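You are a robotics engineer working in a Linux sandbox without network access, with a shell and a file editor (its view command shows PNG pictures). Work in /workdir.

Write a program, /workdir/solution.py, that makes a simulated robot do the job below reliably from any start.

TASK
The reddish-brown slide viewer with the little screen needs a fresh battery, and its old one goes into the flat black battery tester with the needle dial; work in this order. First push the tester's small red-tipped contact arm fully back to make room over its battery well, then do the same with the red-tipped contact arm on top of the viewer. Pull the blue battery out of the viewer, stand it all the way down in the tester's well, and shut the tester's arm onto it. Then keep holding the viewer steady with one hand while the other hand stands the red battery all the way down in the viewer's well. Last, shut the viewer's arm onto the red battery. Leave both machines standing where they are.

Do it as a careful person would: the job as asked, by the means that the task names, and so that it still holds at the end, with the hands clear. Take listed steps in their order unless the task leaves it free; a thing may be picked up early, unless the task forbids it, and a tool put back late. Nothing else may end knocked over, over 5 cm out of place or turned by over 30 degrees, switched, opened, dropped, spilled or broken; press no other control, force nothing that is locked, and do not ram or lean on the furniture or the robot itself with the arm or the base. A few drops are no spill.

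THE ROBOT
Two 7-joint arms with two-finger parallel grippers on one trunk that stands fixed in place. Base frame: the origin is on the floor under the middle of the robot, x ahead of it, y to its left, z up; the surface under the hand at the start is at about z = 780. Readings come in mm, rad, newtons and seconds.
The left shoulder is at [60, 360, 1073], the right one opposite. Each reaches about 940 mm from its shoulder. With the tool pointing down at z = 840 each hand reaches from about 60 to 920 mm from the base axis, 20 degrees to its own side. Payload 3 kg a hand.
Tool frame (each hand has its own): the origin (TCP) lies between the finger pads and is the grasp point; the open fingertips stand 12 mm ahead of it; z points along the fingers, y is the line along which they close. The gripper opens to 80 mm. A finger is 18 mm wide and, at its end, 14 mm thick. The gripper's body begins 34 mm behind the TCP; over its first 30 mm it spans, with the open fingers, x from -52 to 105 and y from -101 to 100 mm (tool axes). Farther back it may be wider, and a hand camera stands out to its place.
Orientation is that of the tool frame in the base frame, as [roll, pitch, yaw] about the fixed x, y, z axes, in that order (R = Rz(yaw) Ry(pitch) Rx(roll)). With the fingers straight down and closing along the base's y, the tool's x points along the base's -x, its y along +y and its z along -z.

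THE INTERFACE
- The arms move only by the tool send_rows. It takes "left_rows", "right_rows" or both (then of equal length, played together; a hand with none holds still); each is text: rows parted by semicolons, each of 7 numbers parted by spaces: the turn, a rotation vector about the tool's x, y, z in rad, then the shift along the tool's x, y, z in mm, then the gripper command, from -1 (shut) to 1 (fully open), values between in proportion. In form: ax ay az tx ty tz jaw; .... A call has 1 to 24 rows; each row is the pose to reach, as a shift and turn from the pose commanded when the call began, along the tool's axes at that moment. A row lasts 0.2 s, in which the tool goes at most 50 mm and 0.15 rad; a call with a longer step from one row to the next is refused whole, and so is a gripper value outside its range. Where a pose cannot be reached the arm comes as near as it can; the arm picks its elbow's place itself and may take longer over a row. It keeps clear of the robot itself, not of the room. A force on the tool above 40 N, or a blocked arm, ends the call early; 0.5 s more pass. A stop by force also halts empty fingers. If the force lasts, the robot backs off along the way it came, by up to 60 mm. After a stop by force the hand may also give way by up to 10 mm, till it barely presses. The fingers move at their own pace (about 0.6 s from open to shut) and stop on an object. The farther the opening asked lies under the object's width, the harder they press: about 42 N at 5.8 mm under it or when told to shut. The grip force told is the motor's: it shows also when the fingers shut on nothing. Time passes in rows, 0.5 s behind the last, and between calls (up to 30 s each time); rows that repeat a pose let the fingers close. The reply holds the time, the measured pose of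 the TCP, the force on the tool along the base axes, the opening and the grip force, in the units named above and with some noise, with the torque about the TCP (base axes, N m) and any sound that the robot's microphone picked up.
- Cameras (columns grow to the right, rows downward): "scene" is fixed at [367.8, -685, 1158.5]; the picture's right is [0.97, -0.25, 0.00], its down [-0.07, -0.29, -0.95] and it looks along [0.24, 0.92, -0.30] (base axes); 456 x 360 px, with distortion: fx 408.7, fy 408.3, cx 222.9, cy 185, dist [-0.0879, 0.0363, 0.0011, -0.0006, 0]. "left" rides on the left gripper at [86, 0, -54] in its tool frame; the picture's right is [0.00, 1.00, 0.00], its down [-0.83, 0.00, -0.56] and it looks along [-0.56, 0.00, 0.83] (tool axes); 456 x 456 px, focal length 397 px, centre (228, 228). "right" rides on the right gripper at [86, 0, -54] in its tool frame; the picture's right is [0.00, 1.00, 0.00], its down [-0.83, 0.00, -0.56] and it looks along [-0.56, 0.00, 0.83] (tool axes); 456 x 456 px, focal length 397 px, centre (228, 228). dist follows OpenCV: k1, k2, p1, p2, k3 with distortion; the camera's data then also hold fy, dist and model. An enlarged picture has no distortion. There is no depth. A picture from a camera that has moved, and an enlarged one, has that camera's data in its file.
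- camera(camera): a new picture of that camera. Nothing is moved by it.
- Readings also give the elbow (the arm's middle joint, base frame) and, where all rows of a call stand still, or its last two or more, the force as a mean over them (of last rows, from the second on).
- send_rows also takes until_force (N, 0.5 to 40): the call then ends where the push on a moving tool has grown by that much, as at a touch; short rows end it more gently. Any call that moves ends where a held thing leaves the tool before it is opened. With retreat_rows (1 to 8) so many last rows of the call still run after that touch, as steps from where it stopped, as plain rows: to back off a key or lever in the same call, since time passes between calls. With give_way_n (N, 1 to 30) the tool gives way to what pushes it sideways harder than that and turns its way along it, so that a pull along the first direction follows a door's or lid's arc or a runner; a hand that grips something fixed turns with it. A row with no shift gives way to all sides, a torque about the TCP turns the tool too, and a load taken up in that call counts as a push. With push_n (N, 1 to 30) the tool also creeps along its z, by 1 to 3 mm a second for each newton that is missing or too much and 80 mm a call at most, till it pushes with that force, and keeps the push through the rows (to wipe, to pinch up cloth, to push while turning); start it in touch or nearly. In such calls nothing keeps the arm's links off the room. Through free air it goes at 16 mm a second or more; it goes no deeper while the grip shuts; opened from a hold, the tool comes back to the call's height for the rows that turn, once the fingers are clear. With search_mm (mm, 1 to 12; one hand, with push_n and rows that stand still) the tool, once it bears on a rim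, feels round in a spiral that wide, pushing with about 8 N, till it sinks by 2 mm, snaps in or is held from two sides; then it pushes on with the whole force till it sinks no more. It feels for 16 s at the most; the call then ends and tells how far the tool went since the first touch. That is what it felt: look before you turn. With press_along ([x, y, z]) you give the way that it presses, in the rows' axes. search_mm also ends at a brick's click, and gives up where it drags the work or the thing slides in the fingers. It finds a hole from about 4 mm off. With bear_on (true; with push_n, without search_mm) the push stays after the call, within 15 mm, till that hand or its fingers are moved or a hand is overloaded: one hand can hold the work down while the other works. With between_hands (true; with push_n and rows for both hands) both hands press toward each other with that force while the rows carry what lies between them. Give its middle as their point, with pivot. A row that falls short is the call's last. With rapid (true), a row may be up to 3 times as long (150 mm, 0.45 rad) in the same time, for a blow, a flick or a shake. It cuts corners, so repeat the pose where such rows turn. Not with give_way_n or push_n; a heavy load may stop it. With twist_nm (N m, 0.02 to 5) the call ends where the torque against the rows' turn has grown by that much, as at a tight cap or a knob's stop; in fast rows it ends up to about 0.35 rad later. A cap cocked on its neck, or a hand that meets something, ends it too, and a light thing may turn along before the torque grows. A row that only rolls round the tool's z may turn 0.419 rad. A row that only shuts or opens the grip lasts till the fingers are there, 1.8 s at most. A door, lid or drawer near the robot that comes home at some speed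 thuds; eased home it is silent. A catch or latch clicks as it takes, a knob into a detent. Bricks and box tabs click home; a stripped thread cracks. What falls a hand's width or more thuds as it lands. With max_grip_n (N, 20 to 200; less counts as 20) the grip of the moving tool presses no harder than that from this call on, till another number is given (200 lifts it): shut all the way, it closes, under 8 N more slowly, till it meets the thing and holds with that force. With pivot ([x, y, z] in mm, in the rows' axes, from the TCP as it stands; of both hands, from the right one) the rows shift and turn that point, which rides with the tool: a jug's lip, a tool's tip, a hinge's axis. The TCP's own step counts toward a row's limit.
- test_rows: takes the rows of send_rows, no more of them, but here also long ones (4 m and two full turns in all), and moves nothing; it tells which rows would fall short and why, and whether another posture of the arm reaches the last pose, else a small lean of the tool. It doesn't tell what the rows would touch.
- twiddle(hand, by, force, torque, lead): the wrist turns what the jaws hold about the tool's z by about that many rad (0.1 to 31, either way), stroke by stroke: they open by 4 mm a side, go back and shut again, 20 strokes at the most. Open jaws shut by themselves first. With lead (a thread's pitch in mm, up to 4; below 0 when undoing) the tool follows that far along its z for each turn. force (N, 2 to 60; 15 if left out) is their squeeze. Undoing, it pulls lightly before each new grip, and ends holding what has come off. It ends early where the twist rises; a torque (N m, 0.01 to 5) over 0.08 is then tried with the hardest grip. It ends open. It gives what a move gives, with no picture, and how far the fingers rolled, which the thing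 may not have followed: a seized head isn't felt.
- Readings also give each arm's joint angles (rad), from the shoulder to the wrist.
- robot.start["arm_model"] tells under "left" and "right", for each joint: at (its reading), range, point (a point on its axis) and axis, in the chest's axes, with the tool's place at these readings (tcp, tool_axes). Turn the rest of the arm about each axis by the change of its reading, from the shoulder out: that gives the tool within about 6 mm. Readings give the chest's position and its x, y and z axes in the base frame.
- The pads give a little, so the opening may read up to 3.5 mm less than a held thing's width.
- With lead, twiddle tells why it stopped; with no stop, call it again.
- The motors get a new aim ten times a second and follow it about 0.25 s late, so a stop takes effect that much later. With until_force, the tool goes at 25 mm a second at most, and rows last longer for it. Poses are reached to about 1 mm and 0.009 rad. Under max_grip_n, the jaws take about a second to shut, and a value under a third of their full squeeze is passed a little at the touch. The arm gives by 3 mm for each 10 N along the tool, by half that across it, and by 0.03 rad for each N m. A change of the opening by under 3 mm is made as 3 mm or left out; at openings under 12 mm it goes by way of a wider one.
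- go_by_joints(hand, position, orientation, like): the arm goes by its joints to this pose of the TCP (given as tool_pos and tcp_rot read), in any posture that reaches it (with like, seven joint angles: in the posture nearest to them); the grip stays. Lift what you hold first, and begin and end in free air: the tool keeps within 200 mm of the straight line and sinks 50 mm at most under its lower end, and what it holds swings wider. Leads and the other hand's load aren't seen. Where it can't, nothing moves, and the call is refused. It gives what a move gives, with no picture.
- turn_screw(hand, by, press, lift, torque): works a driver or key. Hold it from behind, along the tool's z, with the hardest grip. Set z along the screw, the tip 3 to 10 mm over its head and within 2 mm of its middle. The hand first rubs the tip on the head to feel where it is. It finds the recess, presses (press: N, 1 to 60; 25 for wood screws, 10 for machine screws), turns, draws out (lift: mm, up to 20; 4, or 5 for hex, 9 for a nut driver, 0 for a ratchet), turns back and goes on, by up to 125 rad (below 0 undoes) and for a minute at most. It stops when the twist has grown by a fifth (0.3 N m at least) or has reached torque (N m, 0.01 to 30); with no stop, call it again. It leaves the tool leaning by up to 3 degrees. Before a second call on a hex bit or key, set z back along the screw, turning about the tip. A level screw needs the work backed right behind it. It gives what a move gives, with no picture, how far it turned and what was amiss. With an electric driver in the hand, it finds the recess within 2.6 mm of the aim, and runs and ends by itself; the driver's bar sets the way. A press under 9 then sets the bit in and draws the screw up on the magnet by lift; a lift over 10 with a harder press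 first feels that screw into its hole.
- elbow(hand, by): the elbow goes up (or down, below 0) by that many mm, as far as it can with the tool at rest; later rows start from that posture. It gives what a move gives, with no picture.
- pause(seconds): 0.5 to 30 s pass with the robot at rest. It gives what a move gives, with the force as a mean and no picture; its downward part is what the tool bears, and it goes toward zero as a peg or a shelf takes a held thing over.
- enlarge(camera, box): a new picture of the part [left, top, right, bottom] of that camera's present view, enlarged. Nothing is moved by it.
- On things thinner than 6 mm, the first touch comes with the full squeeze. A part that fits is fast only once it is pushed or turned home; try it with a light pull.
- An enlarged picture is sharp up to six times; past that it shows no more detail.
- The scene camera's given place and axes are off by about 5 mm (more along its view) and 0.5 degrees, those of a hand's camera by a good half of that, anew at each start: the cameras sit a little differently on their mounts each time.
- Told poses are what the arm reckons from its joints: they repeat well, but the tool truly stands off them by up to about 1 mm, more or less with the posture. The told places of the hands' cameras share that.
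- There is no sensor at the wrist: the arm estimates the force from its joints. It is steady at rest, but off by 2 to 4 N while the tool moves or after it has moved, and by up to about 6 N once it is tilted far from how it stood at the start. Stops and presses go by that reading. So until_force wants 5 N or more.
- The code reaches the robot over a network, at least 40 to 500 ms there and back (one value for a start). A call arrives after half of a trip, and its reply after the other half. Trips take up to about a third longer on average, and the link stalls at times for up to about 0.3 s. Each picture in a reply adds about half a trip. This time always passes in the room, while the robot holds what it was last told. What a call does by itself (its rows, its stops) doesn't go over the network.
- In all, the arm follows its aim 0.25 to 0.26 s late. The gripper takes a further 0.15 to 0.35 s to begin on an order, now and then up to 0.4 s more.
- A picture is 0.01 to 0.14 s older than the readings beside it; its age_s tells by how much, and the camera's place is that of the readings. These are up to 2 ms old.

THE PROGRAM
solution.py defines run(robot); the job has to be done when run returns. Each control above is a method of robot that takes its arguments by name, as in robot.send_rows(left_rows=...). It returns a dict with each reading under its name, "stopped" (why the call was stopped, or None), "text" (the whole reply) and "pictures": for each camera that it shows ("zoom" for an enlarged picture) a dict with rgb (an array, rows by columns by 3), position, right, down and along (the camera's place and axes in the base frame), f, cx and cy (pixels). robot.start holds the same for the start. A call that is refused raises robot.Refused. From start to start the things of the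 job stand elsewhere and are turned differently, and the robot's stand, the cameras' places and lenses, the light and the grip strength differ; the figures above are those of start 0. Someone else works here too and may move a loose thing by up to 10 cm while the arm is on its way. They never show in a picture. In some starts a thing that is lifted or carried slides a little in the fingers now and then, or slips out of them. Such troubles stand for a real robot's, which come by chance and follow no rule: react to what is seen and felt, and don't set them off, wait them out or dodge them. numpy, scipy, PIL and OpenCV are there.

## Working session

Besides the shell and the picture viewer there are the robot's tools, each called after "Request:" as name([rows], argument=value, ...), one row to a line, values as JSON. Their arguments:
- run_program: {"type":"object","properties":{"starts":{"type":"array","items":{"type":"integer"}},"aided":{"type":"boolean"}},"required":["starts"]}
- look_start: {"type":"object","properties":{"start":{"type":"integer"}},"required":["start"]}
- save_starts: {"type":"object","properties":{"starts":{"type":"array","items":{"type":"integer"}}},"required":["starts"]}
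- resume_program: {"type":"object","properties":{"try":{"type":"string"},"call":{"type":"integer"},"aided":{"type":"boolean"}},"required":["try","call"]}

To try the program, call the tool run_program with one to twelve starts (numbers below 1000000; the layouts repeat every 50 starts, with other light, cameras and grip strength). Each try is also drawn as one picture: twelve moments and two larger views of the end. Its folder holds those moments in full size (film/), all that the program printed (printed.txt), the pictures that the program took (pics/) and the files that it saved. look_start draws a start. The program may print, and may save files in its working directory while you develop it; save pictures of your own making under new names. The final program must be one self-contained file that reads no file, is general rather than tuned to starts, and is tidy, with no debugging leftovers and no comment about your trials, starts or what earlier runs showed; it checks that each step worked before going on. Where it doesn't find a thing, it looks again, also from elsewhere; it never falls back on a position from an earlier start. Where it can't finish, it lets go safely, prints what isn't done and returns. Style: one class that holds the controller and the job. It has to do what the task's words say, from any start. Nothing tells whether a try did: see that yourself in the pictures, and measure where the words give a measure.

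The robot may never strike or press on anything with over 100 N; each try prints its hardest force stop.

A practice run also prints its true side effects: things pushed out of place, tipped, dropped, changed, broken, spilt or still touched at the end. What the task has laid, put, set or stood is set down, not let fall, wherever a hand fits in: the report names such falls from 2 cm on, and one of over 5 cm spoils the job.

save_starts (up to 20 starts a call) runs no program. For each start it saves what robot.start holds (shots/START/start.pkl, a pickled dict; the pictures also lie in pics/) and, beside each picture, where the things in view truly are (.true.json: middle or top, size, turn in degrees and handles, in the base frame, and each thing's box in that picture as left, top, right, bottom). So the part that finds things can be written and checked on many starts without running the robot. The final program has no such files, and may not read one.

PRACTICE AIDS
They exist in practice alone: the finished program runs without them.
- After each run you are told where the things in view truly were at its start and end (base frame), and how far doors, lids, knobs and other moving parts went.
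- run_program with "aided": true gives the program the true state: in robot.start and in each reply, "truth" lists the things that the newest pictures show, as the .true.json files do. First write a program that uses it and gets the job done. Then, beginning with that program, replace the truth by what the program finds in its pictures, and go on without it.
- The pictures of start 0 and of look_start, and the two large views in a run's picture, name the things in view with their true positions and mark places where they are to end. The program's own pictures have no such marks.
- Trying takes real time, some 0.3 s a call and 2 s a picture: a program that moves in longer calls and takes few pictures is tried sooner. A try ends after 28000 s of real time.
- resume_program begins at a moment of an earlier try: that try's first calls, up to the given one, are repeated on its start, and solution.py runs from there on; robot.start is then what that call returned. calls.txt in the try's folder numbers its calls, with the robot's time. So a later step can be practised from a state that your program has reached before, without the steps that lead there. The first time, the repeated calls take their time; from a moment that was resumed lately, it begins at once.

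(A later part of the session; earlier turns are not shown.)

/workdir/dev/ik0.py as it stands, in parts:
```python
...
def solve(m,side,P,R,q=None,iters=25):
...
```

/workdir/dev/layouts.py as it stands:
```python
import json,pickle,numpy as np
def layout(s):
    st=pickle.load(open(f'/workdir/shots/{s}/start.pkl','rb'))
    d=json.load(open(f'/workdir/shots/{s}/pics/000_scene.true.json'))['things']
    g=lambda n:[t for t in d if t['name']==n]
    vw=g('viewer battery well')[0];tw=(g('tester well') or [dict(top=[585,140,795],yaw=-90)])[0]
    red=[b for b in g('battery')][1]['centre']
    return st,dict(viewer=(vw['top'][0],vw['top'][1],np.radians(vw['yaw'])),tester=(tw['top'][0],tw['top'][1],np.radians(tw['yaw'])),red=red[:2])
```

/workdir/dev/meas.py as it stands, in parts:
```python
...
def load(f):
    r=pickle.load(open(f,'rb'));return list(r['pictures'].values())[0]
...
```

```bash
cd /workdir; python3 - <<'E'
import sys,json,glob;sys.path.insert(0,'dev')
from layouts import *
seen={}
for s in range(40):
    st,l=layout(s);off=np.array(l['tester'][:2])-[585,140]
    for f in glob.glob(f'shots/{s}/pics/*.true.json'):
        for t in json.load(open(f))['things']:
            if 'size' in t and 'centre' in t and t['name'] not in('slide viewer','battery tester'):
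                c=np.array(t['centre']);k=(t['name'],tuple(((c[:2]-off)/15).round()))
                seen.setdefault(k,[]).append((s,(c[:2]-off).tolist(),t['size'],t['yaw'],t.get('foot_top_z')))
for k,v in sorted(seen.items(),key=lambda kv:kv[1][0][1][0]):
    if k[0]=='battery' and len(v)<3: continue
    print(k[0],len(v),v[0][1:])
V=np.array([np.r_[np.array(layout(s)[1]['viewer'][:2])-layout(s)[1]['tester'][:2]+[585,140]] for s in range(40)]);print(V.min(0),V.max(0))
V=np.array([np.r_[np.array(layout(s)[1]['red'][:2])-layout(s)[1]['tester'][:2]+[585,140]] for s in range(40)]);print(V.min(0),V.max(0))
E
```

```text
battery 3 ([408.0, -60.0], [26.0, 26.0, 50.0], -11.0, [825.0, 875.0])
battery 3 ([412.0, 199.0], [26.0, 26.0, 50.0], 180.0, [780.0, 830.0])
battery 3 ([417.0, -203.0], [26.0, 26.0, 50.0], -58.0, [825.0, 875.0])
battery 3 ([417.0, 13.0], [26.0, 26.0, 50.0], 158.0, [780.0, 830.0])
battery 3 ([425.0, 1.0], [26.0, 26.0, 50.0], -7.0, [780.0, 830.0])
battery 3 ([429.0, -150.0], [26.0, 26.0, 50.0], 160.0, [780.0, 830.0])
battery 3 ([431.0, 239.0], [26.0, 26.0, 50.0], -149.0, [780.0, 830.0])
battery 3 ([431.0, 167.0], [26.0, 26.0, 50.0], 72.0, [780.0, 830.0])
battery 3 ([432.0, -121.0], [26.0, 26.0, 50.0], 168.0, [780.0, 830.0])
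battery 3 ([436.0, -213.0], [26.0, 26.0, 50.0], 3.0, [825.0, 875.0])
battery 3 ([439.0, 12.0], [26.0, 26.0, 50.0], 155.0, [780.0, 830.0])
battery 3 ([440.0, -312.0], [26.0, 26.0, 50.0], 25.0, [825.0, 875.0])
battery 3 ([442.0, 213.0], [26.0, 26.0, 50.0], -177.0, [780.0, 830.0])
battery 3 ([442.0, 143.0], [26.0, 26.0, 50.0], 129.0, [780.0, 830.0])
battery 3 ([445.0, 77.0], [26.0, 26.0, 50.0], 15.0, [780.0, 830.0])
battery 3 ([460.0, 137.0], [26.0, 26.0, 50.0], 146.0, [780.0, 830.0])
battery 3 ([462.0, 219.0], [26.0, 26.0, 50.0], -92.0, [780.0, 830.0])
battery 3 ([462.0, 255.0], [26.0, 26.0, 50.0], 9.0, [780.0, 830.0])
battery 3 ([470.0, -67.0], [26.0, 26.0, 50.0], -22.0, [780.0, 830.0])
battery 3 ([474.0, -38.0], [26.0, 26.0, 50.0], 167.0, [780.0, 830.0])
battery 3 ([477.0, -108.0], [26.0, 26.0, 50.0], 15.0, [825.0, 875.0])
battery 3 ([478.0, -291.0], [26.0, 26.0, 50.0], -18.0, [825.0, 875.0])
battery 3 ([479.0, -143.0], [26.0, 26.0, 50.0], -30.0, [780.0, 830.0])
battery 3 ([484.0, 183.0], [26.0, 26.0, 50.0], -19.0, [780.0, 830.0])
battery 3 ([487.0, -114.0], [26.0, 26.0, 50.0], 86.0, [780.0, 830.0])
battery 3 ([492.0, -109.0], [26.0, 26.0, 50.0], -64.0, [825.0, 875.0])
battery 3 ([494.0, 157.0], [26.0, 26.0, 50.0], 34.0, [780.0, 830.0])
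battery 3 ([495.0, -163.0], [26.0, 26.0, 50.0], -114.0, [780.0, 830.0])
battery 3 ([496.0, -82.0], [26.0, 26.0, 50.0], -172.0, [780.0, 830.0])
battery 3 ([501.0, -173.0], [26.0, 26.0, 50.0], -84.0, [825.0, 875.0])
battery 3 ([514.0, 14.0], [26.0, 26.0, 50.0], -174.0, [780.0, 830.0])
battery 3 ([527.0, -151.0], [26.0, 26.0, 50.0], 90.0, [780.0, 830.0])
battery 3 ([530.0, -10.0], [26.0, 26.0, 50.0], 102.0, [780.0, 830.0])
battery 3 ([533.0, -60.0], [26.0, 26.0, 50.0], -90.0, [825.0, 875.0])
battery 3 ([534.0, -337.0], [26.0, 26.0, 50.0], 56.0, [825.0, 875.0])
battery 3 ([539.0, 70.0], [26.0, 26.0, 50.0], -121.0, [780.0, 830.0])
battery 3 ([547.0, 58.0], [26.0, 26.0, 50.0], 149.0, [780.0, 830.0])
stamp pad 21 ([550.0, 550.0], [110.0, 76.0, 14.0], 90.0, [780.0, 794.0])
battery 3 ([557.0, 71.0], [26.0, 26.0, 50.0], -103.0, [780.0, 830.0])
battery 3 ([561.0, 15.0], [26.0, 26.0, 50.0], -149.0, [825.0, 875.0])
battery 3 ([566.0, -33.0], [26.0, 26.0, 50.0], -23.0, [825.0, 875.0])
battery 3 ([577.0, -269.0], [26.0, 26.0, 50.0], 132.0, [825.0, 875.0])
battery 3 ([583.0, 29.0], [26.0, 26.0, 50.0], 174.0, [780.0, 830.0])
battery 3 ([584.0, -303.0], [26.0, 26.0, 50.0], -23.0, [825.0, 875.0])
battery 3 ([586.0, -223.0], [26.0, 26.0, 50.0], 0.0, [825.0, 875.0])
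battery 3 ([587.0, -28.0], [26.0, 26.0, 50.0], 69.0, [825.0, 875.0])
battery 3 ([590.0, -127.0], [26.0, 26.0, 50.0], -118.0, [780.0, 830.0])
battery 3 ([591.0, -247.0], [26.0, 26.0, 50.0], 50.0, [825.0, 875.0])
battery 3 ([600.0, -323.0], [26.0, 26.0, 50.0], 149.0, [825.0, 875.0])
battery 3 ([605.0, -143.0], [26.0, 26.0, 50.0], 7.0, [825.0, 875.0])
battery 3 ([607.0, -115.0], [26.0, 26.0, 50.0], 51.0, [825.0, 875.0])
battery 3 ([608.0, -81.0], [26.0, 26.0, 50.0], -26.0, [825.0, 875.0])
battery 3 ([610.0, -105.0], [26.0, 26.0, 50.0], -9.0, [825.0, 875.0])
battery 3 ([621.0, -176.0], [26.0, 26.0, 50.0], 0.0, [825.0, 875.0])
battery 3 ([622.0, 43.0], [26.0, 26.0, 50.0], -52.0, [780.0, 830.0])
battery 3 ([626.0, -23.0], [26.0, 26.0, 50.0], 22.0, [780.0, 830.0])
battery 3 ([627.0, -88.0], [26.0, 26.0, 50.0], -10.0, [780.0, 830.0])
battery 6 ([630.0, 63.0], [26.0, 26.0, 50.0], 3.0, [780.0, 830.0])
battery 3 ([633.0, -284.0], [26.0, 26.0, 50.0], -28.0, [825.0, 875.0])
battery 3 ([633.0, -254.0], [26.0, 26.0, 50.0], -14.0, [825.0, 875.0])
battery 3 ([646.0, -24.0], [26.0, 26.0, 50.0], -118.0, [825.0, 875.0])
battery 3 ([654.0, -310.0], [26.0, 26.0, 50.0], 64.0, [825.0, 875.0])
battery 3 ([669.0, -70.0], [26.0, 26.0, 50.0], 27.0, [825.0, 875.0])
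battery 3 ([679.0, -261.0], [26.0, 26.0, 50.0], -145.0, [825.0, 875.0])
battery 3 ([682.0, -58.0], [26.0, 26.0, 50.0], 170.0, [780.0, 830.0])
battery 3 ([684.0, 26.0], [26.0, 26.0, 50.0], -61.0, [780.0, 830.0])
battery 3 ([696.0, -88.0], [26.0, 26.0, 50.0], 108.0, [780.0, 830.0])
battery 3 ([699.0, -35.0], [26.0, 26.0, 50.0], -79.0, [825.0, 875.0])
battery 3 ([705.0, -299.0], [26.0, 26.0, 50.0], -177.0, [825.0, 875.0])
battery 3 ([706.0, -18.0], [26.0, 26.0, 50.0], -162.0, [780.0, 830.0])
battery 3 ([709.0, -54.0], [26.0, 26.0, 50.0], -65.0, [780.0, 830.0])
battery 3 ([711.0, -140.0], [26.0, 26.0, 50.0], -76.0, [825.0, 875.0])
battery 3 ([714.0, -261.0], [26.0, 26.0, 50.0], 78.0, [825.0, 875.0])
battery 3 ([718.0, -212.0], [26.0, 26.0, 50.0], -165.0, [825.0, 875.0])
old statement 102 ([722.0, 160.0], [148.0, 105.0, 0.0], -92.0, [780.0, 780.0])
book plate 90 ([722.0, 335.0], [148.0, 105.0, 0.0], -88.0, [780.0, 780.0])
battery 3 ([725.0, -150.0], [26.0, 26.0, 50.0], -41.0, [825.0, 875.0])
battery 3 ([741.0, -51.0], [26.0, 26.0, 50.0], 95.0, [825.0, 875.0])
battery 3 ([769.0, -148.0], [26.0, 26.0, 50.0], -112.0, [825.0, 875.0])
coin saucer 12 ([770.0, -560.0], [170.0, 170.0, 18.0], 90.0, [780.0, 798.0])
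letter scale 9 ([770.0, 530.0], [150.0, 180.0, 28.0], -95.0, [780.0, 808.0])
battery 3 ([785.0, -36.0], [26.0, 26.0, 50.0], 86.0, [825.0, 875.0])
rechargeable battery 63 ([800.0, -385.0], [26.0, 26.0, 50.0], -180.0, [780.0, 830.0])
battery 36 ([800.0, -430.0], [26.0, 26.0, 50.0], -157.0, [780.0, 830.0])
rechargeable battery 78 ([800.0, -340.0], [26.0, 26.0, 50.0], -71.0, [780.0, 830.0])
battery 3 ([809.0, -139.0], [26.0, 26.0, 50.0], 97.0, [825.0, 875.0])
battery 3 ([815.0, -164.0], [26.0, 26.0, 50.0], 111.0, [825.0, 875.0])
seed envelope 27 ([850.0, 160.0], [150.0, 106.0, 1.0], -89.0, [780.0, 781.0])
record card 24 ([850.0, 335.0], [148.0, 105.0, 0.0], -90.0, [780.0, 780.0])
staple strip 12 ([865.0, -230.0], [13.0, 40.0, 6.0], -90.0, [780.0, 786.0])
staple strip 15 ([865.0, -265.0], [13.0, 40.0, 6.0], -83.0, [780.0, 786.0])
staple strip 12 ([865.0, -300.0], [13.0, 40.0, 6.0], -76.0, [780.0, 786.0])
rubber stamp 15 ([875.0, -120.0], [62.0, 32.0, 78.0], -90.0, [780.0, 858.0])
[ 408. -337.] [815.  15.]
[ 412. -163.] [709. 255.]
```

View /workdir/runs/008_start20/film.png

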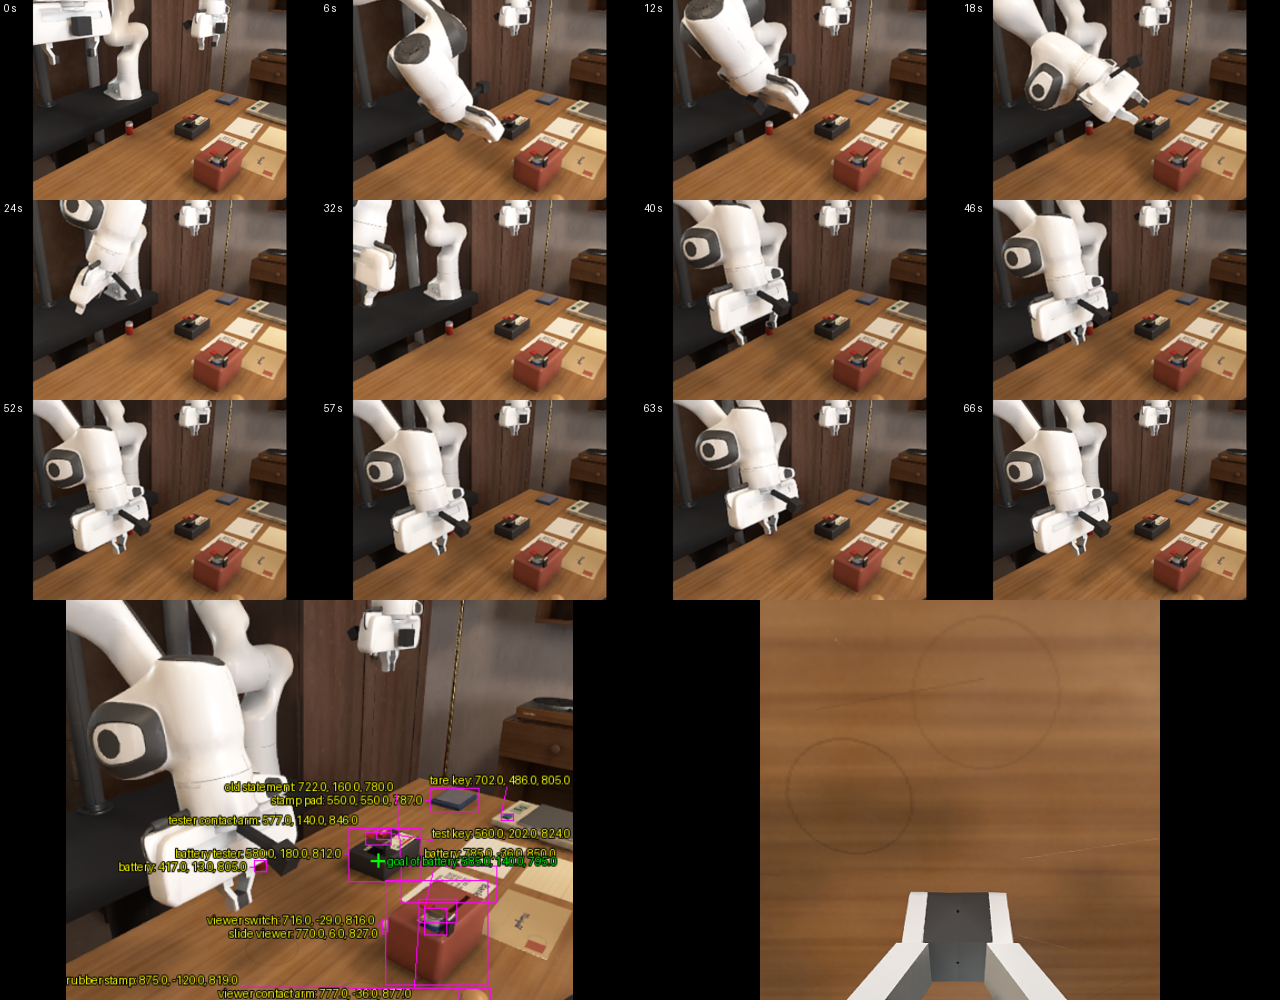

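```bash
cd /workdir; mkdir -p src; cat > src/00_head.py <<'E'
"""Move a slide viewer's old battery into a battery tester and give the viewer a fresh one.

Lengths are in mm, angles in rad. Each machine has a frame of its own: the origin is on the table
under the middle of its well, X runs along the hinge of its contact arm, away from its body, and Y
points to the post that carries the arm.
"""
import cv2
import numpy as np
from scipy.spatial.transform import Rotation

UP = np.array([0.0, 0.0, 1.0])
HANDS = ("left", "right")
OTHER = {"left": "right", "right": "left"}
SIDE = {"left": 1, "right": -1}
TABLE = 780.0

BODY = {"tester": ((-105, -45, 0), (25, 35, 40)), "viewer": ((-105, -60, 0), (23, 25, 75))}
CONTROL = {"tester": ((-79, -35, 40), (-45, -15, 49)), "viewer": ((-10, -78, 26), (10, -60, 46))}
TOP = {"tester": 40.0, "viewer": 75.0}
FLOOR = {"tester": 15.0, "viewer": 45.0}
HOLD_SPOTS = {
    "tester": [(-88, 12), (-70, 12), (-52, 12), (-70, 22), (-52, 22), (-26, -30)],
    "viewer": [(-90, 10), (-90, -16), (-90, -44), (-70, 12), (-70, -20), (-70, -46), (-50, 12),
               (-50, -24), (-50, -46), (-28, -46), (-8, -46), (8, -44)],
}
CELL_RADIUS, CELL_LENGTH = 13.0, 50.0
GRIP_HEIGHT = 45.5
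POST_Y = 20.4
TIP_NEAR, TIP_FAR = 28.0, 41.5
ARM_SHUT, ARM_OPEN = np.radians(1.8), np.radians(100)
FINGER_END = np.array([(x, y, 12.0) for x in (-9, 9) for y in (-14, 14)])
CELL_GAP = 38.0


def about_z(angle):
    return Rotation.from_euler("z", angle).as_matrix()


def attitude(heading, lean, spin):
    """Tool axes, fingers down, wrist leaning toward heading; spin 0 puts the camera on that side."""
    angles = np.stack(np.broadcast_arrays(heading, np.pi + lean, np.pi + spin), -1)
    return Rotation.from_euler("ZYZ", angles.reshape(-1, 3)).as_matrix().reshape(angles.shape[:-1] + (3, 3))


def combinations(*values):
    """Every combination of the given values, one a row."""
    return np.stack(np.meshgrid(*values, indexing="ij"), -1).reshape(-1, len(values))


def hinge(name):
    return np.array([0.0, POST_Y, FLOOR[name] + CELL_LENGTH])


def arm_axes(angle):
    """Rows: along the hinge, along the contact arm, and the way it opens (machine frame)."""
    return np.array([[1, 0, 0], [0, -np.cos(angle), np.sin(angle)], [0, np.sin(angle), np.cos(angle)]])


def ball_gaps(centres, radii, others, other_radii):
    """Least gap between each set of balls in centres (..., n, 3) and all the other balls."""
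    middle = others.reshape(-1, 3).mean(0)
    a, b = (centres - middle).astype("f4"), (others.reshape(-1, 3) - middle).astype("f4")
    squares = a.reshape(-1, 3) @ (-2 * b.T)
    squares += (b * b).sum(1)
    squares += (a * a).sum(-1).reshape(-1, 1)
    spans = np.sqrt(np.maximum(squares, 0, out=squares), out=squares)
    spans -= np.resize(other_radii, len(b)).astype("f4")
    return (spans.min(1).reshape(a.shape[:-1]) - radii).min(-1)


E
cat > src/10_kin.py <<'E'
class BatterySwap:
    def __init__(self, robot):
        self.robot = robot
        self.state = robot.start
        self.chain = {hand: self.read_chain(hand) for hand in HANDS}
        self.aim = {hand: self.tool(hand) for hand in HANDS}
        self.jaw = {hand: 1.0 for hand in HANDS}
        self.rest = {hand: self.reach(hand, np.array([[380, 470 * SIDE[hand], 1080]]),
                                      attitude([np.pi], 0, 0))[0][0] for hand in HANDS}
        self.table = TABLE
        self.machine = {}
        self.angle = {"tester": 0.0, "viewer": ARM_SHUT}
        self.loaded = {"tester": False, "viewer": True}
        self.loose = {}
        self.carried = {hand: None for hand in HANDS}
        self.holding = None

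    # ---------------------------------------------------------------- kinematics

    def read_chain(self, hand):
        model = self.state["arm_model"][hand]
        axes, origin = np.array(self.state["chest axes"]), np.array(self.state["chest position"])
        axis = np.array(model["axis"]) @ axes
        axis /= np.linalg.norm(axis, axis=1, keepdims=True)
        limits = np.array(model["range"]) + [0.16, -0.16]
        limits[3, 0] = 0.62
        return dict(at=np.array(model["at"]), low=limits[:, 0], high=limits[:, 1], axis=axis,
                    cross=np.cross(np.eye(3), axis[:, None]), point=np.array(model["point"]) @ axes + origin,
                    tcp=np.array(model["tcp"]) @ axes + origin,
                    tool=Rotation.from_matrix((np.array(model["tool_axes"]) @ axes).T).as_matrix())

    def forward(self, hand, joints):
        """Points and axes of the joints, the TCP and the tool axes for postures (n, 7)."""
        chain = self.chain[hand]
        turn, shift, points, axes = np.eye(3)[None], np.zeros((len(joints), 3)), [], []
        for j, cross in enumerate(chain["cross"]):
            points.append(turn @ chain["point"][j] + shift)
            angle = (joints[:, j] - chain["at"][j])[:, None, None]
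            turn = turn @ (np.eye(3) + np.sin(angle) * cross + (1 - np.cos(angle)) * (cross @ cross))
            axes.append(turn @ chain["axis"][j])
            shift = points[-1] - turn @ chain["point"][j]
        return np.stack(points, 1), np.stack(axes, 1), turn @ chain["tcp"] + shift, turn @ chain["tool"]

    def reach(self, hand, places, turns, joints=None):
        """Postures for n tool poses, and which of the poses they attain."""
        chain = self.chain[hand]
        if joints is None:
            way = places - chain["point"][0]
            joints = np.tile([0, 0.4, 0, 1.7, 0, 1.0, 0], (len(places), 1))
            joints[:, 0] = -SIDE[hand] * np.arctan2(way[:, 1], way[:, 0])
            _, axes, _, tool = self.forward(hand, joints)
            rest = tool.transpose(0, 2, 1) @ turns
            roll = np.arctan2(rest[:, 1, 0] - rest[:, 0, 1], rest[:, 0, 0] + rest[:, 1, 1])
            middle = (chain["low"][6] + chain["high"][6]) / 2
            joints[:, 6] = (roll * np.sum(axes[:, 6] * tool[:, :, 2], 1) - middle + np.pi) % (2 * np.pi) + middle - np.pi
        joints, busy = np.clip(joints, chain["low"], chain["high"]), np.arange(len(places))
        for _ in range(25):
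            if not len(busy):
                break
            points, axes, tcp, tool = self.forward(hand, joints[busy])
            twist = Rotation.from_matrix(turns[busy] @ tool.transpose(0, 2, 1)).as_rotvec()
            error = np.hstack([(places[busy] - tcp) / 300, twist])
            motion = np.concatenate([np.cross(axes, tcp[:, None] - points) / 300, axes], 2)
            step = motion @ np.linalg.solve(motion.transpose(0, 2, 1) @ motion + 0.002 * np.eye(6), error[..., None])
            step = step[..., 0] * np.minimum(1, 0.4 / (np.abs(step).max(1) + 1e-9))
            short = np.abs(error).max(1) > 0.002
            busy = busy[short]
            joints[busy] = np.clip(joints[busy] + step[short], chain["low"], chain["high"])
        return joints, ~np.isin(np.arange(len(places)), busy)

    # ---------------------------------------------------------------- clearances

    def balls(self, hand, joints, gap=0.0, load=None):
        """Balls that cover the arm at postures (n, 7); the first eight are the fingers and their load."""
        side = SIDE[hand]
        parts = [(0, k * (gap / 2 + y), z, r) for k in (-1, 1) for y, z, r in ((7, 3, 11), (12, -14, 12), (16, -27, 12))]
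        parts += [(*(load[0] + load[1] * along), 16) if load else (0, 0, 0, 5) for along in (12, 36)]
        parts += [(x, y, -42, 9) for x in (-11, 11) for y in np.linspace(-92, 92, 12)]
        parts += [(0, y, z, 24) for y in np.linspace(-80, 80, 7) for z in (-59, -84)]
        parts += [(-40, y, z, 14) for y in (-6, 6) for z in (-55, -74)]
        parts += [(45, 0, -84, 12), (65, 0, -75, 12), (92, 0, -64, 26), (0, side * 64, -130, 31), (0, -side * 76, -114, 26)]
        parts += [(0, 0, z, r) for z, r in ((-125, 47), (-160, 50), (-200, 52), (-245, 52))]
        parts = np.array(parts, float)
        points, axes, tcp, tool = self.forward(hand, joints)
        shoulder, upper, elbow, wrist = points[:, 0], points[:, 2], points[:, 3], points[:, 4]
        along, across = side * axes[:, 4], -side * axes[:, 5]
        links = [(wrist + along * a + across * b, r) for a, b, r in (
            (0, 0, 62), (0, 45, 62), (0, 92, 60), (70, 80, 48), (130, 65, 48), (190, 35, 55), (250, 0, 62),
            (310, 0, 65), (370, 0, 65))]
        links += [(elbow + axes[:, 3] * k, 66) for k in (-50, 50)]
        links += [(shoulder + (upper - shoulder) * k, 70) for k in (0.3, 0.6, 0.9)]
        centres = np.concatenate([parts[:, :3] @ tool.transpose(0, 2, 1) + tcp[:, None],
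                                  np.stack([centre for centre, _ in links], 1)], 1)
        return centres, np.r_[parts[:, 3], [radius for _, radius in links]]

    def present_balls(self, hand, joints=None):
        joints = self.joints(hand)[None] if joints is None else joints
        return self.balls(hand, joints, self.state[hand + "_gripper_width"], self.carried[hand])

    def frame(self, name):
        x, y, yaw = self.machine[name]
        return np.array([x, y, self.table]), about_z(yaw)

    def boxes(self):
        """What stands on the table, as (owner, part, origin, axes, low corner, high corner)."""
        found = []
        for name in self.machine:
            origin, axes = self.frame(name)
            pivot = hinge(name)
            parts = {"body": BODY[name], "control": CONTROL[name], "post": ((-9, 17, 0), (9, 24, pivot[2] + 4))}
            if self.loaded[name]:
                parts["cell"] = ((-13, -13, 0), (13, 13, pivot[2]))
            found += [(name, part, origin, axes, *corners) for part, corners in parts.items()]
            found.append((name, "arm", origin + axes @ pivot, axes @ arm_axes(self.angle[name]).T,
                          (-8, 0, 0), (8, TIP_FAR, 6)))
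        for colour, (foot, axis) in self.loose.items():
            axes = Rotation.align_vectors([axis], [UP])[0].as_matrix()
            found.append((colour, "cell", foot, axes, (-15, -15, 0), (15, 15, CELL_LENGTH + 2)))
        return found

    def room_gaps(self, centres, radii, touched=lambda owner, part: False):
        """Least gap to the room for each set of balls; the fingers may meet the parts that touched names."""
        crowded = np.interp(centres[..., 0] + radii / 2, [770, 785, 850, 860, 920, 960], [0, 55, 55, 85, 85, 260])
        crowded = np.maximum(crowded, np.interp(np.abs(centres[..., 1]), [400, 440], [0, 35]))
        gaps = centres[..., 2] - self.table - crowded
        if touched("table", "top"):
            gaps[..., :8] = np.inf
        gaps = np.minimum(gaps, np.hypot(centres[..., 0], centres[..., 1]) - 130)
        for owner, part, origin, axes, low, high in self.boxes():
            first = 8 if touched(owner, part) else 0
            local = (centres[..., first:, :] - origin) @ axes
            outside = np.linalg.norm(local - np.clip(local, low, high), axis=-1)
            gaps[..., first:] = np.minimum(gaps[..., first:], outside)
        return (gaps - radii).min(-1)

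E
cat > src/20_plan.py <<'E'
    # ---------------------------------------------------------------- planning

    def feasible(self, hand, turns, paths, costs, touched, gap=0.0, tags=None, cell=False):
        """The ways (fixed tool axes, a path that starts in free air) that the hand can follow, cheapest first."""
        keep, joints, postures, balls = np.arange(len(turns)), None, [], []
        rooms = np.full(len(turns), np.inf)
        for k in range(paths.shape[1]):
            joints, good = self.reach(hand, paths[keep, k], turns[keep], joints)
            centres, radii = self.balls(hand, joints, gap)
            rooms = np.minimum(rooms, self.room_gaps(centres, radii, touched))
            good &= rooms > 2
            postures, balls = [p[good] for p in postures + [joints]], [b[good] for b in balls + [centres]]
            keep, joints, rooms = keep[good], joints[good], rooms[good]
        chain = self.chain[hand]
        slack = np.min([np.minimum(p - chain["low"], chain["high"] - p).min(1) for p in postures], 0)
        costs = costs[keep] + 0.5 * np.maximum(12 - rooms, 0) + 25 * np.maximum(0.2 - slack, 0)
        ways = [dict(hand=hand, turn=turns[k], path=paths[k], joints=postures[0][i], cost=costs[i], radii=radii,
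                     balls=np.stack([b[i] for b in balls]), tag=None if tags is None else tags[k])
                for i, k in enumerate(keep)]
        return sorted(ways, key=lambda way: way["cost"])

    def ways_to_hold(self, name, hand):
        """Ways to press the shut fingertips on a free patch of the machine's top."""
        origin, axes = self.frame(name)
        spots = np.array(HOLD_SPOTS[name], float)
        index, heading, lean, spin = combinations(np.arange(len(spots)), np.radians(np.arange(0, 360, 20)),
                                                  np.radians([12, 30, 46, 60, 72]), [0, np.pi]).T
        spots = spots[index.astype(int)]
        turns = attitude(heading, lean, spin)
        edge = 12 * turns[:, :, 2] - 9 * turns[:, :, 0] * np.sign(turns[:, 2:, 0])
        places = origin + np.c_[spots, np.full(len(spots), TOP[name])] @ axes.T - edge
        middle = np.mean(BODY[name], 0)[:2]
        costs = 4 * lean ** 2 + 0.06 * np.abs(spots - middle).sum(1)
        return self.feasible(hand, turns, np.stack([places + 55 * UP, places], 1), costs,
                             lambda owner, part: (owner, part) == (name, "body"), tags=np.c_[spots, heading, lean, spin])

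    def push_place(self, name, turn, angle, anchor, spot, opening):
        """TCP at which the shut fingertips meet the arm, their anchor over spot (all in the machine frame)."""
        axes = arm_axes(angle)
        away = axes[2] * (-1 if opening else 1)
        place = hinge(name) + np.r_[spot, 0] @ axes - anchor
        surface = np.r_[combinations(np.linspace(-8, 8, 17), np.linspace(TIP_NEAR, TIP_FAR, 14), [0.5 if opening else 5.5]),
                        combinations([-5, 0, 5], np.linspace(8, TIP_NEAR, 8), [0.5 if opening else 2.5])]
        starts, way = (hinge(name) + surface @ axes - place) @ turn, away @ turn + 1e-9
        bounds = (np.array([[-9, -14, -12], [9, 14, 12]])[:, None] - starts) / way
        enter, leave = bounds.min(0).max(1), bounds.max(0).min(1)
        return place - away * enter[enter < leave].min()

    def opening_path(self, name, turn, start):
        """TCP places that bring a fingertip corner under the arm's tip and carry it back to its stop."""
        corners = FINGER_END @ turn.T
        anchor = corners[np.argmax(corners[:, 1] + corners[:, 2])]
        outward = -turn[:, 2] * [1, 1, 0] / np.hypot(*turn[:2, 2])
        bearing = np.degrees(np.arctan2(outward[0], -outward[1]))
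        across = np.sign(bearing) * np.interp(abs(bearing), [0, 20, 45, 70, 90], [14, 9, 6.5, 4.5, 3])
        sweep = []
        for angle in np.linspace(start, ARM_OPEN + 0.06, 10):
            deeper = 3 * np.clip(angle / 0.4, 0, 1)
            sweep.append(self.push_place(name, turn, angle, anchor, (across - np.sign(across) * deeper, 36 - deeper), True))
        entry = sweep[0] - 6 * arm_axes(start)[2]
        entry[2] = max(entry[2], TOP[name] + 3 - corners[:, 2].min())
        aside = entry + 14 * outward
        return np.array([aside + 65 * UP - 15 * turn[:, 2], aside, entry] + sweep[1:])

    def shutting_path(self, name, turn, start):
        """TCP places that bring the fingertips behind the arm and carry it down onto the battery."""
        corners = FINGER_END @ turn.T
        weights = np.exp(-(corners[:, 1] + corners[:, 2]) / 4)
        anchor = weights @ corners / weights.sum()
        sweep = [self.push_place(name, turn, angle, anchor, (0, 32 + 3 * np.cos(angle)), False)
                 for angle in np.linspace(start, ARM_SHUT, 10)]
        behind = sweep[0] + 7 * arm_axes(start)[2]
        return np.array([behind + 50 * UP, behind + 20 * UP, behind] + sweep[1:])

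    def ways_to_swing(self, name, opening):
        """Ways for either hand to push the contact arm open or shut."""
        origin, axes = self.frame(name)
        bearings = np.radians([10, 30, 50, 70, 90, 110])
        leans = [27, 36, 46, 56] if opening else [3, 16, 30]
        tags = combinations(np.r_[bearings, -bearings], np.radians(leans), [0, np.pi])
        local = attitude(tags[:, 0] - np.pi / 2, tags[:, 1], tags[:, 2])
        make = self.opening_path if opening else self.shutting_path
        paths = origin + np.array([make(name, turn, self.angle[name]) for turn in local]) @ axes.T
        costs = 4 * (tags[:, 2] == 0) + 8 * np.abs(tags[:, 1] - (0.7 if opening else 0.25))
        ways = []
        for hand in HANDS:
            ways += self.feasible(hand, axes @ local, paths[:, [0, 1, 2, 5, 8, 11]], costs,
                                  lambda owner, part: owner == name and part != "control", tags=tags)
        return sorted(ways, key=lambda way: way["cost"])

    def ways_at_well(self, name, hands=HANDS):
        """Ways to have the fingers round the head of a battery that stands in the well."""
        origin, axes = self.frame(name)
        tags = combinations(np.radians([0, -12, 12, -24, 24]), np.radians([2, 12, 22, 34]), [np.pi, 0])
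        turns = axes @ attitude(tags[:, 0] - np.pi / 2, tags[:, 1], tags[:, 2])
        heights = FLOOR[name] + GRIP_HEIGHT + np.array([85, 40, 0])
        paths = np.tile(origin + heights[:, None] * UP, (len(tags), 1, 1))
        costs = 8 * np.abs(tags[:, 0]) + 8 * np.abs(tags[:, 1] - 0.25) + 2 * (tags[:, 2] == 0)
        ways = []
        for hand in hands:
            ways += self.feasible(hand, turns, paths, costs, lambda owner, part: owner == name and part != "control",
                                  CELL_GAP, tags)
        return sorted(ways, key=lambda way: way["cost"])

    def pair_up(self, name, ways):
        """The best way together with a hold of the other hand that leaves it room, or (None, None)."""
        holds, best, chosen = {}, np.inf, (None, None)
        for way in ways:
            if way["cost"] + 4 >= best:
                break
            hand = OTHER[way["hand"]]
            if hand not in holds:
                holds[hand] = self.ways_to_hold(name, hand)
            options = [hold for hold in holds[hand] if hold["cost"] + way["cost"] < best]
            if not options:
                continue
            centres = np.stack([hold["balls"][-1] for hold in options])
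            near = np.flatnonzero(ball_gaps(centres, options[0]["radii"], way["balls"][-1], way["radii"]) > 8)
            gaps = ball_gaps(centres[near], options[0]["radii"], way["balls"], way["radii"])
            for i, gap in zip(near, gaps):
                cost = way["cost"] + options[i]["cost"] + max(28 - gap, 0)
                if gap > 8 and cost < best:
                    best, chosen = cost, (dict(way, gap=gap), options[i])
        return chosen

E
cat > src/30_move.py <<'E'
    # ---------------------------------------------------------------- moving

    def tool(self, hand):
        return (np.array(self.state[hand + "_tool_pos"], float),
                Rotation.from_euler("xyz", self.state[hand + "_tcp_rot"]).as_matrix())

    def joints(self, hand):
        return np.array(self.state[hand + "_joint angles"], float)

E
cat > dev/evalplan.py <<'E'
import sys,time,glob,os;sys.path.insert(0,'dev')
os.environ['OMP_NUM_THREADS']='1';os.environ['OPENBLAS_NUM_THREADS']='1'
from layouts import layout
exec(''.join(open(f).read() for f in sorted(glob.glob('src/[0-3]*.py'))))
class R: pass
def show(w,h):
    if w is None: return 'NONE'
    return '%s%s c%.0f gap%.0f | %s %s c%.0f'%(w['hand'][0],np.degrees(w['tag']).round().astype(int),w['cost'],w['gap'],h['tag'][:2].astype(int),np.degrees(h['tag'][2:]).round().astype(int),h['cost'])
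for s in range(int(sys.argv[1]),int(sys.argv[2])):
    st,lay=layout(s);r=R();r.start=st;b=BatterySwap(r)
    b.machine={k:lay[k] for k in('tester','viewer')};b.loose={'red':(np.array([*lay['red'],780.]),UP)}
    print(s,np.round(lay['viewer'][:2]),np.degrees(lay['viewer'][2]).round());t0=time.time()
    for n in('tester','viewer'):
        W=b.ways_to_swing(n,True);print('  open',n,len(W),show(*b.pair_up(n,W)),'%.1f'%(time.time()-t0));b.angle[n]=ARM_OPEN;t0=time.time()
    W=b.ways_at_well('viewer');print('  well viewer',len(W),show(*b.pair_up('viewer',W)),'%.1f'%(time.time()-t0))
    T=b.ways_at_well('tester');key=lambda w:(w['hand'],*w['tag'][1:]);K={key(w) for w in T}
    print('  common',len([w for w in W if key(w) in K]),show(*b.pair_up('viewer',[w for w in W if key(w) in K])))
    for n in('tester','viewer'):
        t0=time.time();b.loaded[n]=True;W=b.ways_to_swing(n,False);print('  shut',n,len(W),show(*b.pair_up(n,W)),'%.1f'%(time.time()-t0));b.angle[n]=0
    sys.stdout.flush()
E
timeout 500 python3 dev/evalplan.py 0 3
```

```text
0 [637. -78.] -111.0
  open tester 53 r[ 30  27 180] c5 gap30 | [-70  22] [60 46  0] c8 0.7
  open viewer 97 r[110  36 180] c1 gap33 | [-90 -16] [60 30  0] c4 0.9
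  well viewer 69 r[24 34  0] c8 gap29 | [-90  10] [20 30  0] c8 1.4
  common 69 r[24 34  0] c8 gap29 | [-90  10] [20 30  0] c8
  shut tester 110 r[-70  16 180] c0 gap32 | [-88  12] [ 80  72 180] c10 0.8
  shut viewer 113 r[ 50  16 180] c1 gap30 | [-90 -16] [40 46  0] c6 1.1
1 [ 440. -312.] -155.0
  open tester 71 r[ 90  46 180] c1 gap30 | [-88  12] [60 30  0] c6 0.6
  open viewer 50 l[-10  46 180] c6 gap26 | [-50  12] [300  72 180] c9 1.6
  well viewer 27 r[-12  12 180] c4 gap36 | [-70 -46] [80 60  0] c8 0.6
  common 27 r[-12  12 180] c4 gap36 | [-70 -46] [80 60  0] c8
  shut tester 110 r[-70  16 180] c0 gap32 | [-88  12] [ 80  72 180] c10 0.8
  shut viewer 44 r[-90  16 180] c0 gap29 | [-70 -20] [60 60  0] c6 0.5
2 [ 654. -360.] -116.0
  open tester 82 r[110  56 180] c2 gap28 | [-52  22] [80 30  0] c3 0.7
  open viewer 53 r[ 90  46 180] c1 gap35 | [-50 -24] [100  46   0] c4 0.6
  well viewer 35 r[  0   2 180] c4 gap32 | [-70 -46] [120  60   0] c9 0.4
  common 35 r[  0   2 180] c4 gap32 | [-70 -46] [120  60   0] c9
  shut tester 112 r[-70  16 180] c0 gap32 | [-88  12] [ 80  72 180] c10 0.9
  shut viewer 57 r[ 90  30 180] c2 gap35 | [-70 -20] [100  46   0] c4 0.5
```

```bash
cd /workdir; (python3 dev/evalplan.py 3 22 > /tmp/e1.txt &  python3 dev/evalplan.py 22 40 > /tmp/e2.txt; wait); cat /tmp/e1.txt /tmp/e2.txt | grep -v "shut tester" | awk '/^[0-9]/{h=$0;next} /NONE|gap[0-9] |gap1[0-9]|gap2[0-2]| c[12][0-9] gap/{print h, $0}'
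```

```text
22 [ 711. -140.] 104.0   well viewer 25 r[24 22  0] c12 gap10 | [-50  12] [200  60   0] c8 0.3
22 [ 711. -140.] 104.0   common 25 r[24 22  0] c12 gap10 | [-50  12] [200  60   0] c8
24 [ 725. -150.] 139.0   well viewer 21 r[-12   2 180] c6 gap8 | [  8 -44] [ 80  72 180] c11 0.4
24 [ 725. -150.] 139.0   common 21 r[-12   2 180] c6 gap8 | [  8 -44] [ 80  72 180] c11
28 [ 584. -353.] 157.0   well viewer 22 l[24 34  0] c13 gap30 | [-90  10] [280  30   0] c6 0.7
28 [ 584. -353.] 157.0   common 22 l[24 34  0] c13 gap30 | [-90  10] [280  30   0] c6
39 [ 769. -148.] 68.0   open viewer 17 NONE 0.5
39 [ 769. -148.] 68.0   shut viewer 46 r[ 50  16 180] c4 gap15 | [-90  10] [180  60   0] c9 0.5
```

```bash
cd /workdir; cat > dev/dbg1.py <<'E'
import sys,time,glob,os;sys.path.insert(0,'dev')
from layouts import layout
exec(''.join(open(f).read() for f in sorted(glob.glob('src/[0-3]*.py'))))
class R: pass
names=['fing']*6+['load']*2+['edge']*24+['palm']*14+['box']*4+['strut']*2+['cam','pilot','cable']+['flange']*4+['wrist']*3+['fore']*6+['elb']*2+['up']*3
def setup(s):
    st,lay=layout(s);r=R();r.start=st;b=BatterySwap(r)
    b.machine={k:lay[k] for k in('tester','viewer')};b.loose={'red':(np.array([*lay['red'],780.]),UP)};return b
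if __name__=='__main__':
  for s,op in((39,'open'),(22,'well'),(24,'well')):
    b=setup(s)
    if op=='well': b.angle['viewer']=ARM_OPEN;W=b.ways_at_well('viewer')
    else: W=b.ways_to_swing('viewer',True)
    H={h:b.ways_to_hold('viewer',h) for h in HANDS};print(s,{h:len(H[h]) for h in H}, sorted({tuple(np.degrees(h['tag'][2:]).round().astype(int).tolist()) for h in H['left']}))
    for w in W:
        hs=H[OTHER[w['hand']]];g=ball_gaps(np.stack([h['balls'][-1] for h in hs]),hs[0]['radii'],w['balls'],w['radii']);h=hs[g.argmax()]
        D=np.linalg.norm(h['balls'][-1][:,None,None]-w['balls'][None],axis=-1)-h['radii'][:,None,None]-w['radii'];i,k,j=np.unravel_index(D.argmin(),D.shape)
        print('  ',w['hand'],np.degrees(w['tag']).round(),round(float(g.max())),h['tag'][:2],np.degrees(h['tag'][2:]).round(),'holder',names[i],'worker',names[j],k)
E
python3 dev/dbg1.py
```

```text
39 {'left': 53, 'right': 809} [(100, 46, 0), (120, 30, 0), (120, 46, 0), (140, 30, 0), (140, 30, 180), (140, 46, 0), (140, 46, 180), (140, 60, 0), (140, 60, 180), (160, 30, 0), (160, 30, 180), (160, 46, 0), (160, 46, 180), (160, 60, 0), (160, 60, 180), (180, 30, 0), (180, 30, 180), (180, 46, 0), (180, 46, 180), (180, 60, 0), (180, 60, 180)]
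   right [-50.  36. 180.] 0 [-50.  12.] [140.  60.   0.] holder box worker edge 5
   right [-70.  36. 180.] -13 [-50.  12.] [140.  60.   0.] holder box worker edge 3
   right [-90.  36. 180.] -18 [-90.  10.] [180.  60.   0.] holder box worker palm 1
   right [-70.  46. 180.] -10 [-50.  12.] [140.  60.   0.] holder box worker edge 5
   right [-90.  46. 180.] -25 [-50.  12.] [140.  60. 180.] holder flange worker edge 5
   right [-50.  46. 180.] -1 [-50.  12.] [140.  60.   0.] holder box worker edge 5
   right [-50.  27. 180.] -1 [-50.  12.] [140.  60.   0.] holder box worker edge 5
   right [-70.  27. 180.] -13 [-90.  10.] [180.  60.   0.] holder box worker palm 1
   right [-90.  27. 180.] -11 [-90.  10.] [180.  60.   0.] holder palm worker edge 1
   right [-110.   46.  180.] -35 [-50.  12.] [160.  60. 180.] holder flange worker palm 5
   right [-50.  27.   0.] -1 [-50.  12.] [140.  60.   0.] holder box worker edge 5
   right [-90.  27.   0.] -11 [-90.  10.] [180.  60.   0.] holder palm worker edge 1
   right [-110.   27.    0.] -22 [-70.  12.] [180.  60.   0.] holder edge worker cam 1
   right [-70.  27.   0.] -13 [-90.  10.] [180.  60.   0.] holder box worker palm 1
   right [-50.  36.   0.] 0 [-50.  12.] [140.  60.   0.] holder box worker edge 5
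   right [-50.  56. 180.] 1 [-50.  12.] [140.  60. 180.] holder edge worker fing 5
   right [-90.  36.   0.] -18 [-90.  10.] [180.  60.   0.] holder box worker palm 1
22 {'left': 23, 'right': 617} [(80, 46, 180), (80, 60, 180), (80, 72, 180), (100, 30, 0), (100, 46, 0), (100, 60, 0), (120, 30, 0), (120, 60, 0), (120, 60, 180), (140, 30, 0), (140, 30, 180), (160, 30, 0), (160, 30, 180), (180, 30, 0), (200, 60, 0), (200, 60, 180), (200, 72, 180)]
   right [  0.  12. 180.] 3 [-50.  12.] [200.  72. 180.] holder fing worker fing 2
   right [  0.  22. 180.] 3 [-50.  12.] [200.  72. 180.] holder fing worker fing 2
   right [-12.  12. 180.] 0 [-50.  12.] [200.  72. 180.] holder fing worker fing 2
   right [ 12.  12. 180.] -2 [-50.  12.] [200.  60. 180.] holder palm worker cam 2
   right [-12.  22. 180.] 0 [-50.  12.] [200.  72. 180.] holder fing worker fing 2
   right [ 12.  22. 180.] 4 [-50.  12.] [200.  60.   0.] holder box worker cam 2
   right [  0.   2. 180.] -2 [-50.  12.] [200.  72. 180.] holder palm worker cam 2
   right [-24.  12. 180.] -8 [-50.  12.] [200.  60.   0.] holder box worker palm 2
   right [ 24.  12. 180.] -13 [-50.  12.] [200.  60. 180.] holder strut worker cam 2
   right [ 0. 22.  0.] 3 [-50.  12.] [200.  72. 180.] holder fing worker fing 2
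   right [-24.  22. 180.] -1 [-50.  12.] [200.  72. 180.] holder fing worker fing 2
   right [ 24.  22. 180.] -5 [-50.  12.] [200.  60.   0.] holder box worker cam 2
   right [-12.   2. 180.] -5 [  8. -44.] [ 80.  72. 180.] holder palm worker edge 2
   right [ 12.   2. 180.] -2 [-50.  12.] [200.  72. 180.] holder cam worker cam 1
   right [-12.  22.   0.] 0 [-50.  12.] [200.  72. 180.] holder fing worker fing 2
   right [12. 22.  0.] 7 [-50.  12.] [200.  72. 180.] holder fing worker fing 2
   right [ 0. 12.  0.] 3 [-50.  12.] [200.  72. 180.] holder fing worker fing 2
   right [-24.  22.   0.] -1 [-50.  12.] [200.  72. 180.] holder fing worker fing 2
   right [-12.  12.   0.] 0 [-50.  12.] [200.  72. 180.] holder fing worker fing 2
   right [12. 12.  0.] 7 [-50.  12.] [200.  72. 180.] holder fing worker fing 2
   right [-24.   2. 180.] -16 [  8. -44.] [ 80.  72. 180.] holder cam worker cable 2
   right [ 24.   2. 180.] -6 [  8. -44.] [ 80.  72. 180.] holder cam worker box 1
   right [-24.  12.   0.] -8 [-50.  12.] [200.  60.   0.] holder box worker palm 2
   right [24. 22.  0.] 12 [-50.  12.] [200.  72. 180.] holder fing worker fing 2
   right [24. 12.  0.] 10 [-50.  12.] [200.  60.   0.] holder fing worker fing 2
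24 {'left': 45, 'right': 439} [(80, 30, 0), (80, 30, 180), (80, 46, 0), (80, 46, 180), (80, 60, 180), (80, 72, 180), (100, 30, 0), (100, 46, 0), (100, 46, 180), (100, 60, 0), (120, 12, 0), (120, 30, 0), (120, 46, 0), (120, 46, 180), (120, 60, 0), (120, 60, 180), (140, 46, 0), (140, 46, 180), (140, 60, 0), (140, 60, 180), (160, 60, 0), (160, 60, 180), (180, 30, 0), (180, 30, 180), (200, 30, 0), (200, 30, 180)]
   right [  0.  12. 180.] -10 [  8. -44.] [ 80.  72. 180.] holder cam worker flange 2
   right [  0.  22. 180.] -28 [  8. -44.] [ 80.  72. 180.] holder cam worker flange 2
   right [-12.  12. 180.] -6 [  8. -44.] [ 80.  72. 180.] holder cam worker flange 2
   right [ 12.  12. 180.] -11 [  8. -44.] [ 80.  72. 180.] holder cam worker flange 2
   right [-12.  22. 180.] -20 [  8. -44.] [ 80.  72. 180.] holder cam worker flange 2
   right [ 12.  22. 180.] -30 [  8. -44.] [140.  60.   0.] holder palm worker palm 2
   right [  0.   2. 180.] 4 [  8. -44.] [ 80.  72. 180.] holder cam worker box 1
   right [ 24.  12. 180.] -12 [  8. -44.] [ 80.  72. 180.] holder cam worker flange 2
   right [-24.  12. 180.] -11 [  8. -44.] [ 80.  72. 180.] holder cam worker cable 2
   right [-24.  22. 180.] -27 [  8. -44.] [ 80.  72. 180.] holder cam worker cable 2
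   right [ 24.  22. 180.] -29 [ -8. -46.] [140.  60.   0.] holder palm worker palm 2
   right [ 12.   2. 180.] 2 [  8. -44.] [ 80.  72. 180.] holder cam worker box 1
   right [-12.   2. 180.] 8 [  8. -44.] [ 80.  72. 180.] holder edge worker edge 2
   right [ 24.  34. 180.] -36 [  8. -44.] [140.  60.   0.] holder palm worker palm 2
   right [ 12.  34. 180.] -39 [  8. -44.] [160.  60.   0.] holder palm worker palm 2
   right [-24.  22.   0.] -28 [  8. -44.] [120.  60.   0.] holder box worker palm 2
   right [ 24.   2. 180.] 3 [  8. -44.] [ 80.  72. 180.] holder cam worker box 1
   right [-24.   2. 180.] 3 [  8. -44.] [ 80.  72. 180.] holder palm worker edge 2
   right [-12.  22.   0.] -26 [  8. -44.] [ 80.  72. 180.] holder edge worker cam 2
   right [-24.  12.   0.] -16 [  8. -44.] [ 80.  72. 180.] holder cam worker pilot 2
   right [-12.  12.   0.] -9 [  8. -44.] [ 80.  72. 180.] holder edge worker cam 2
```

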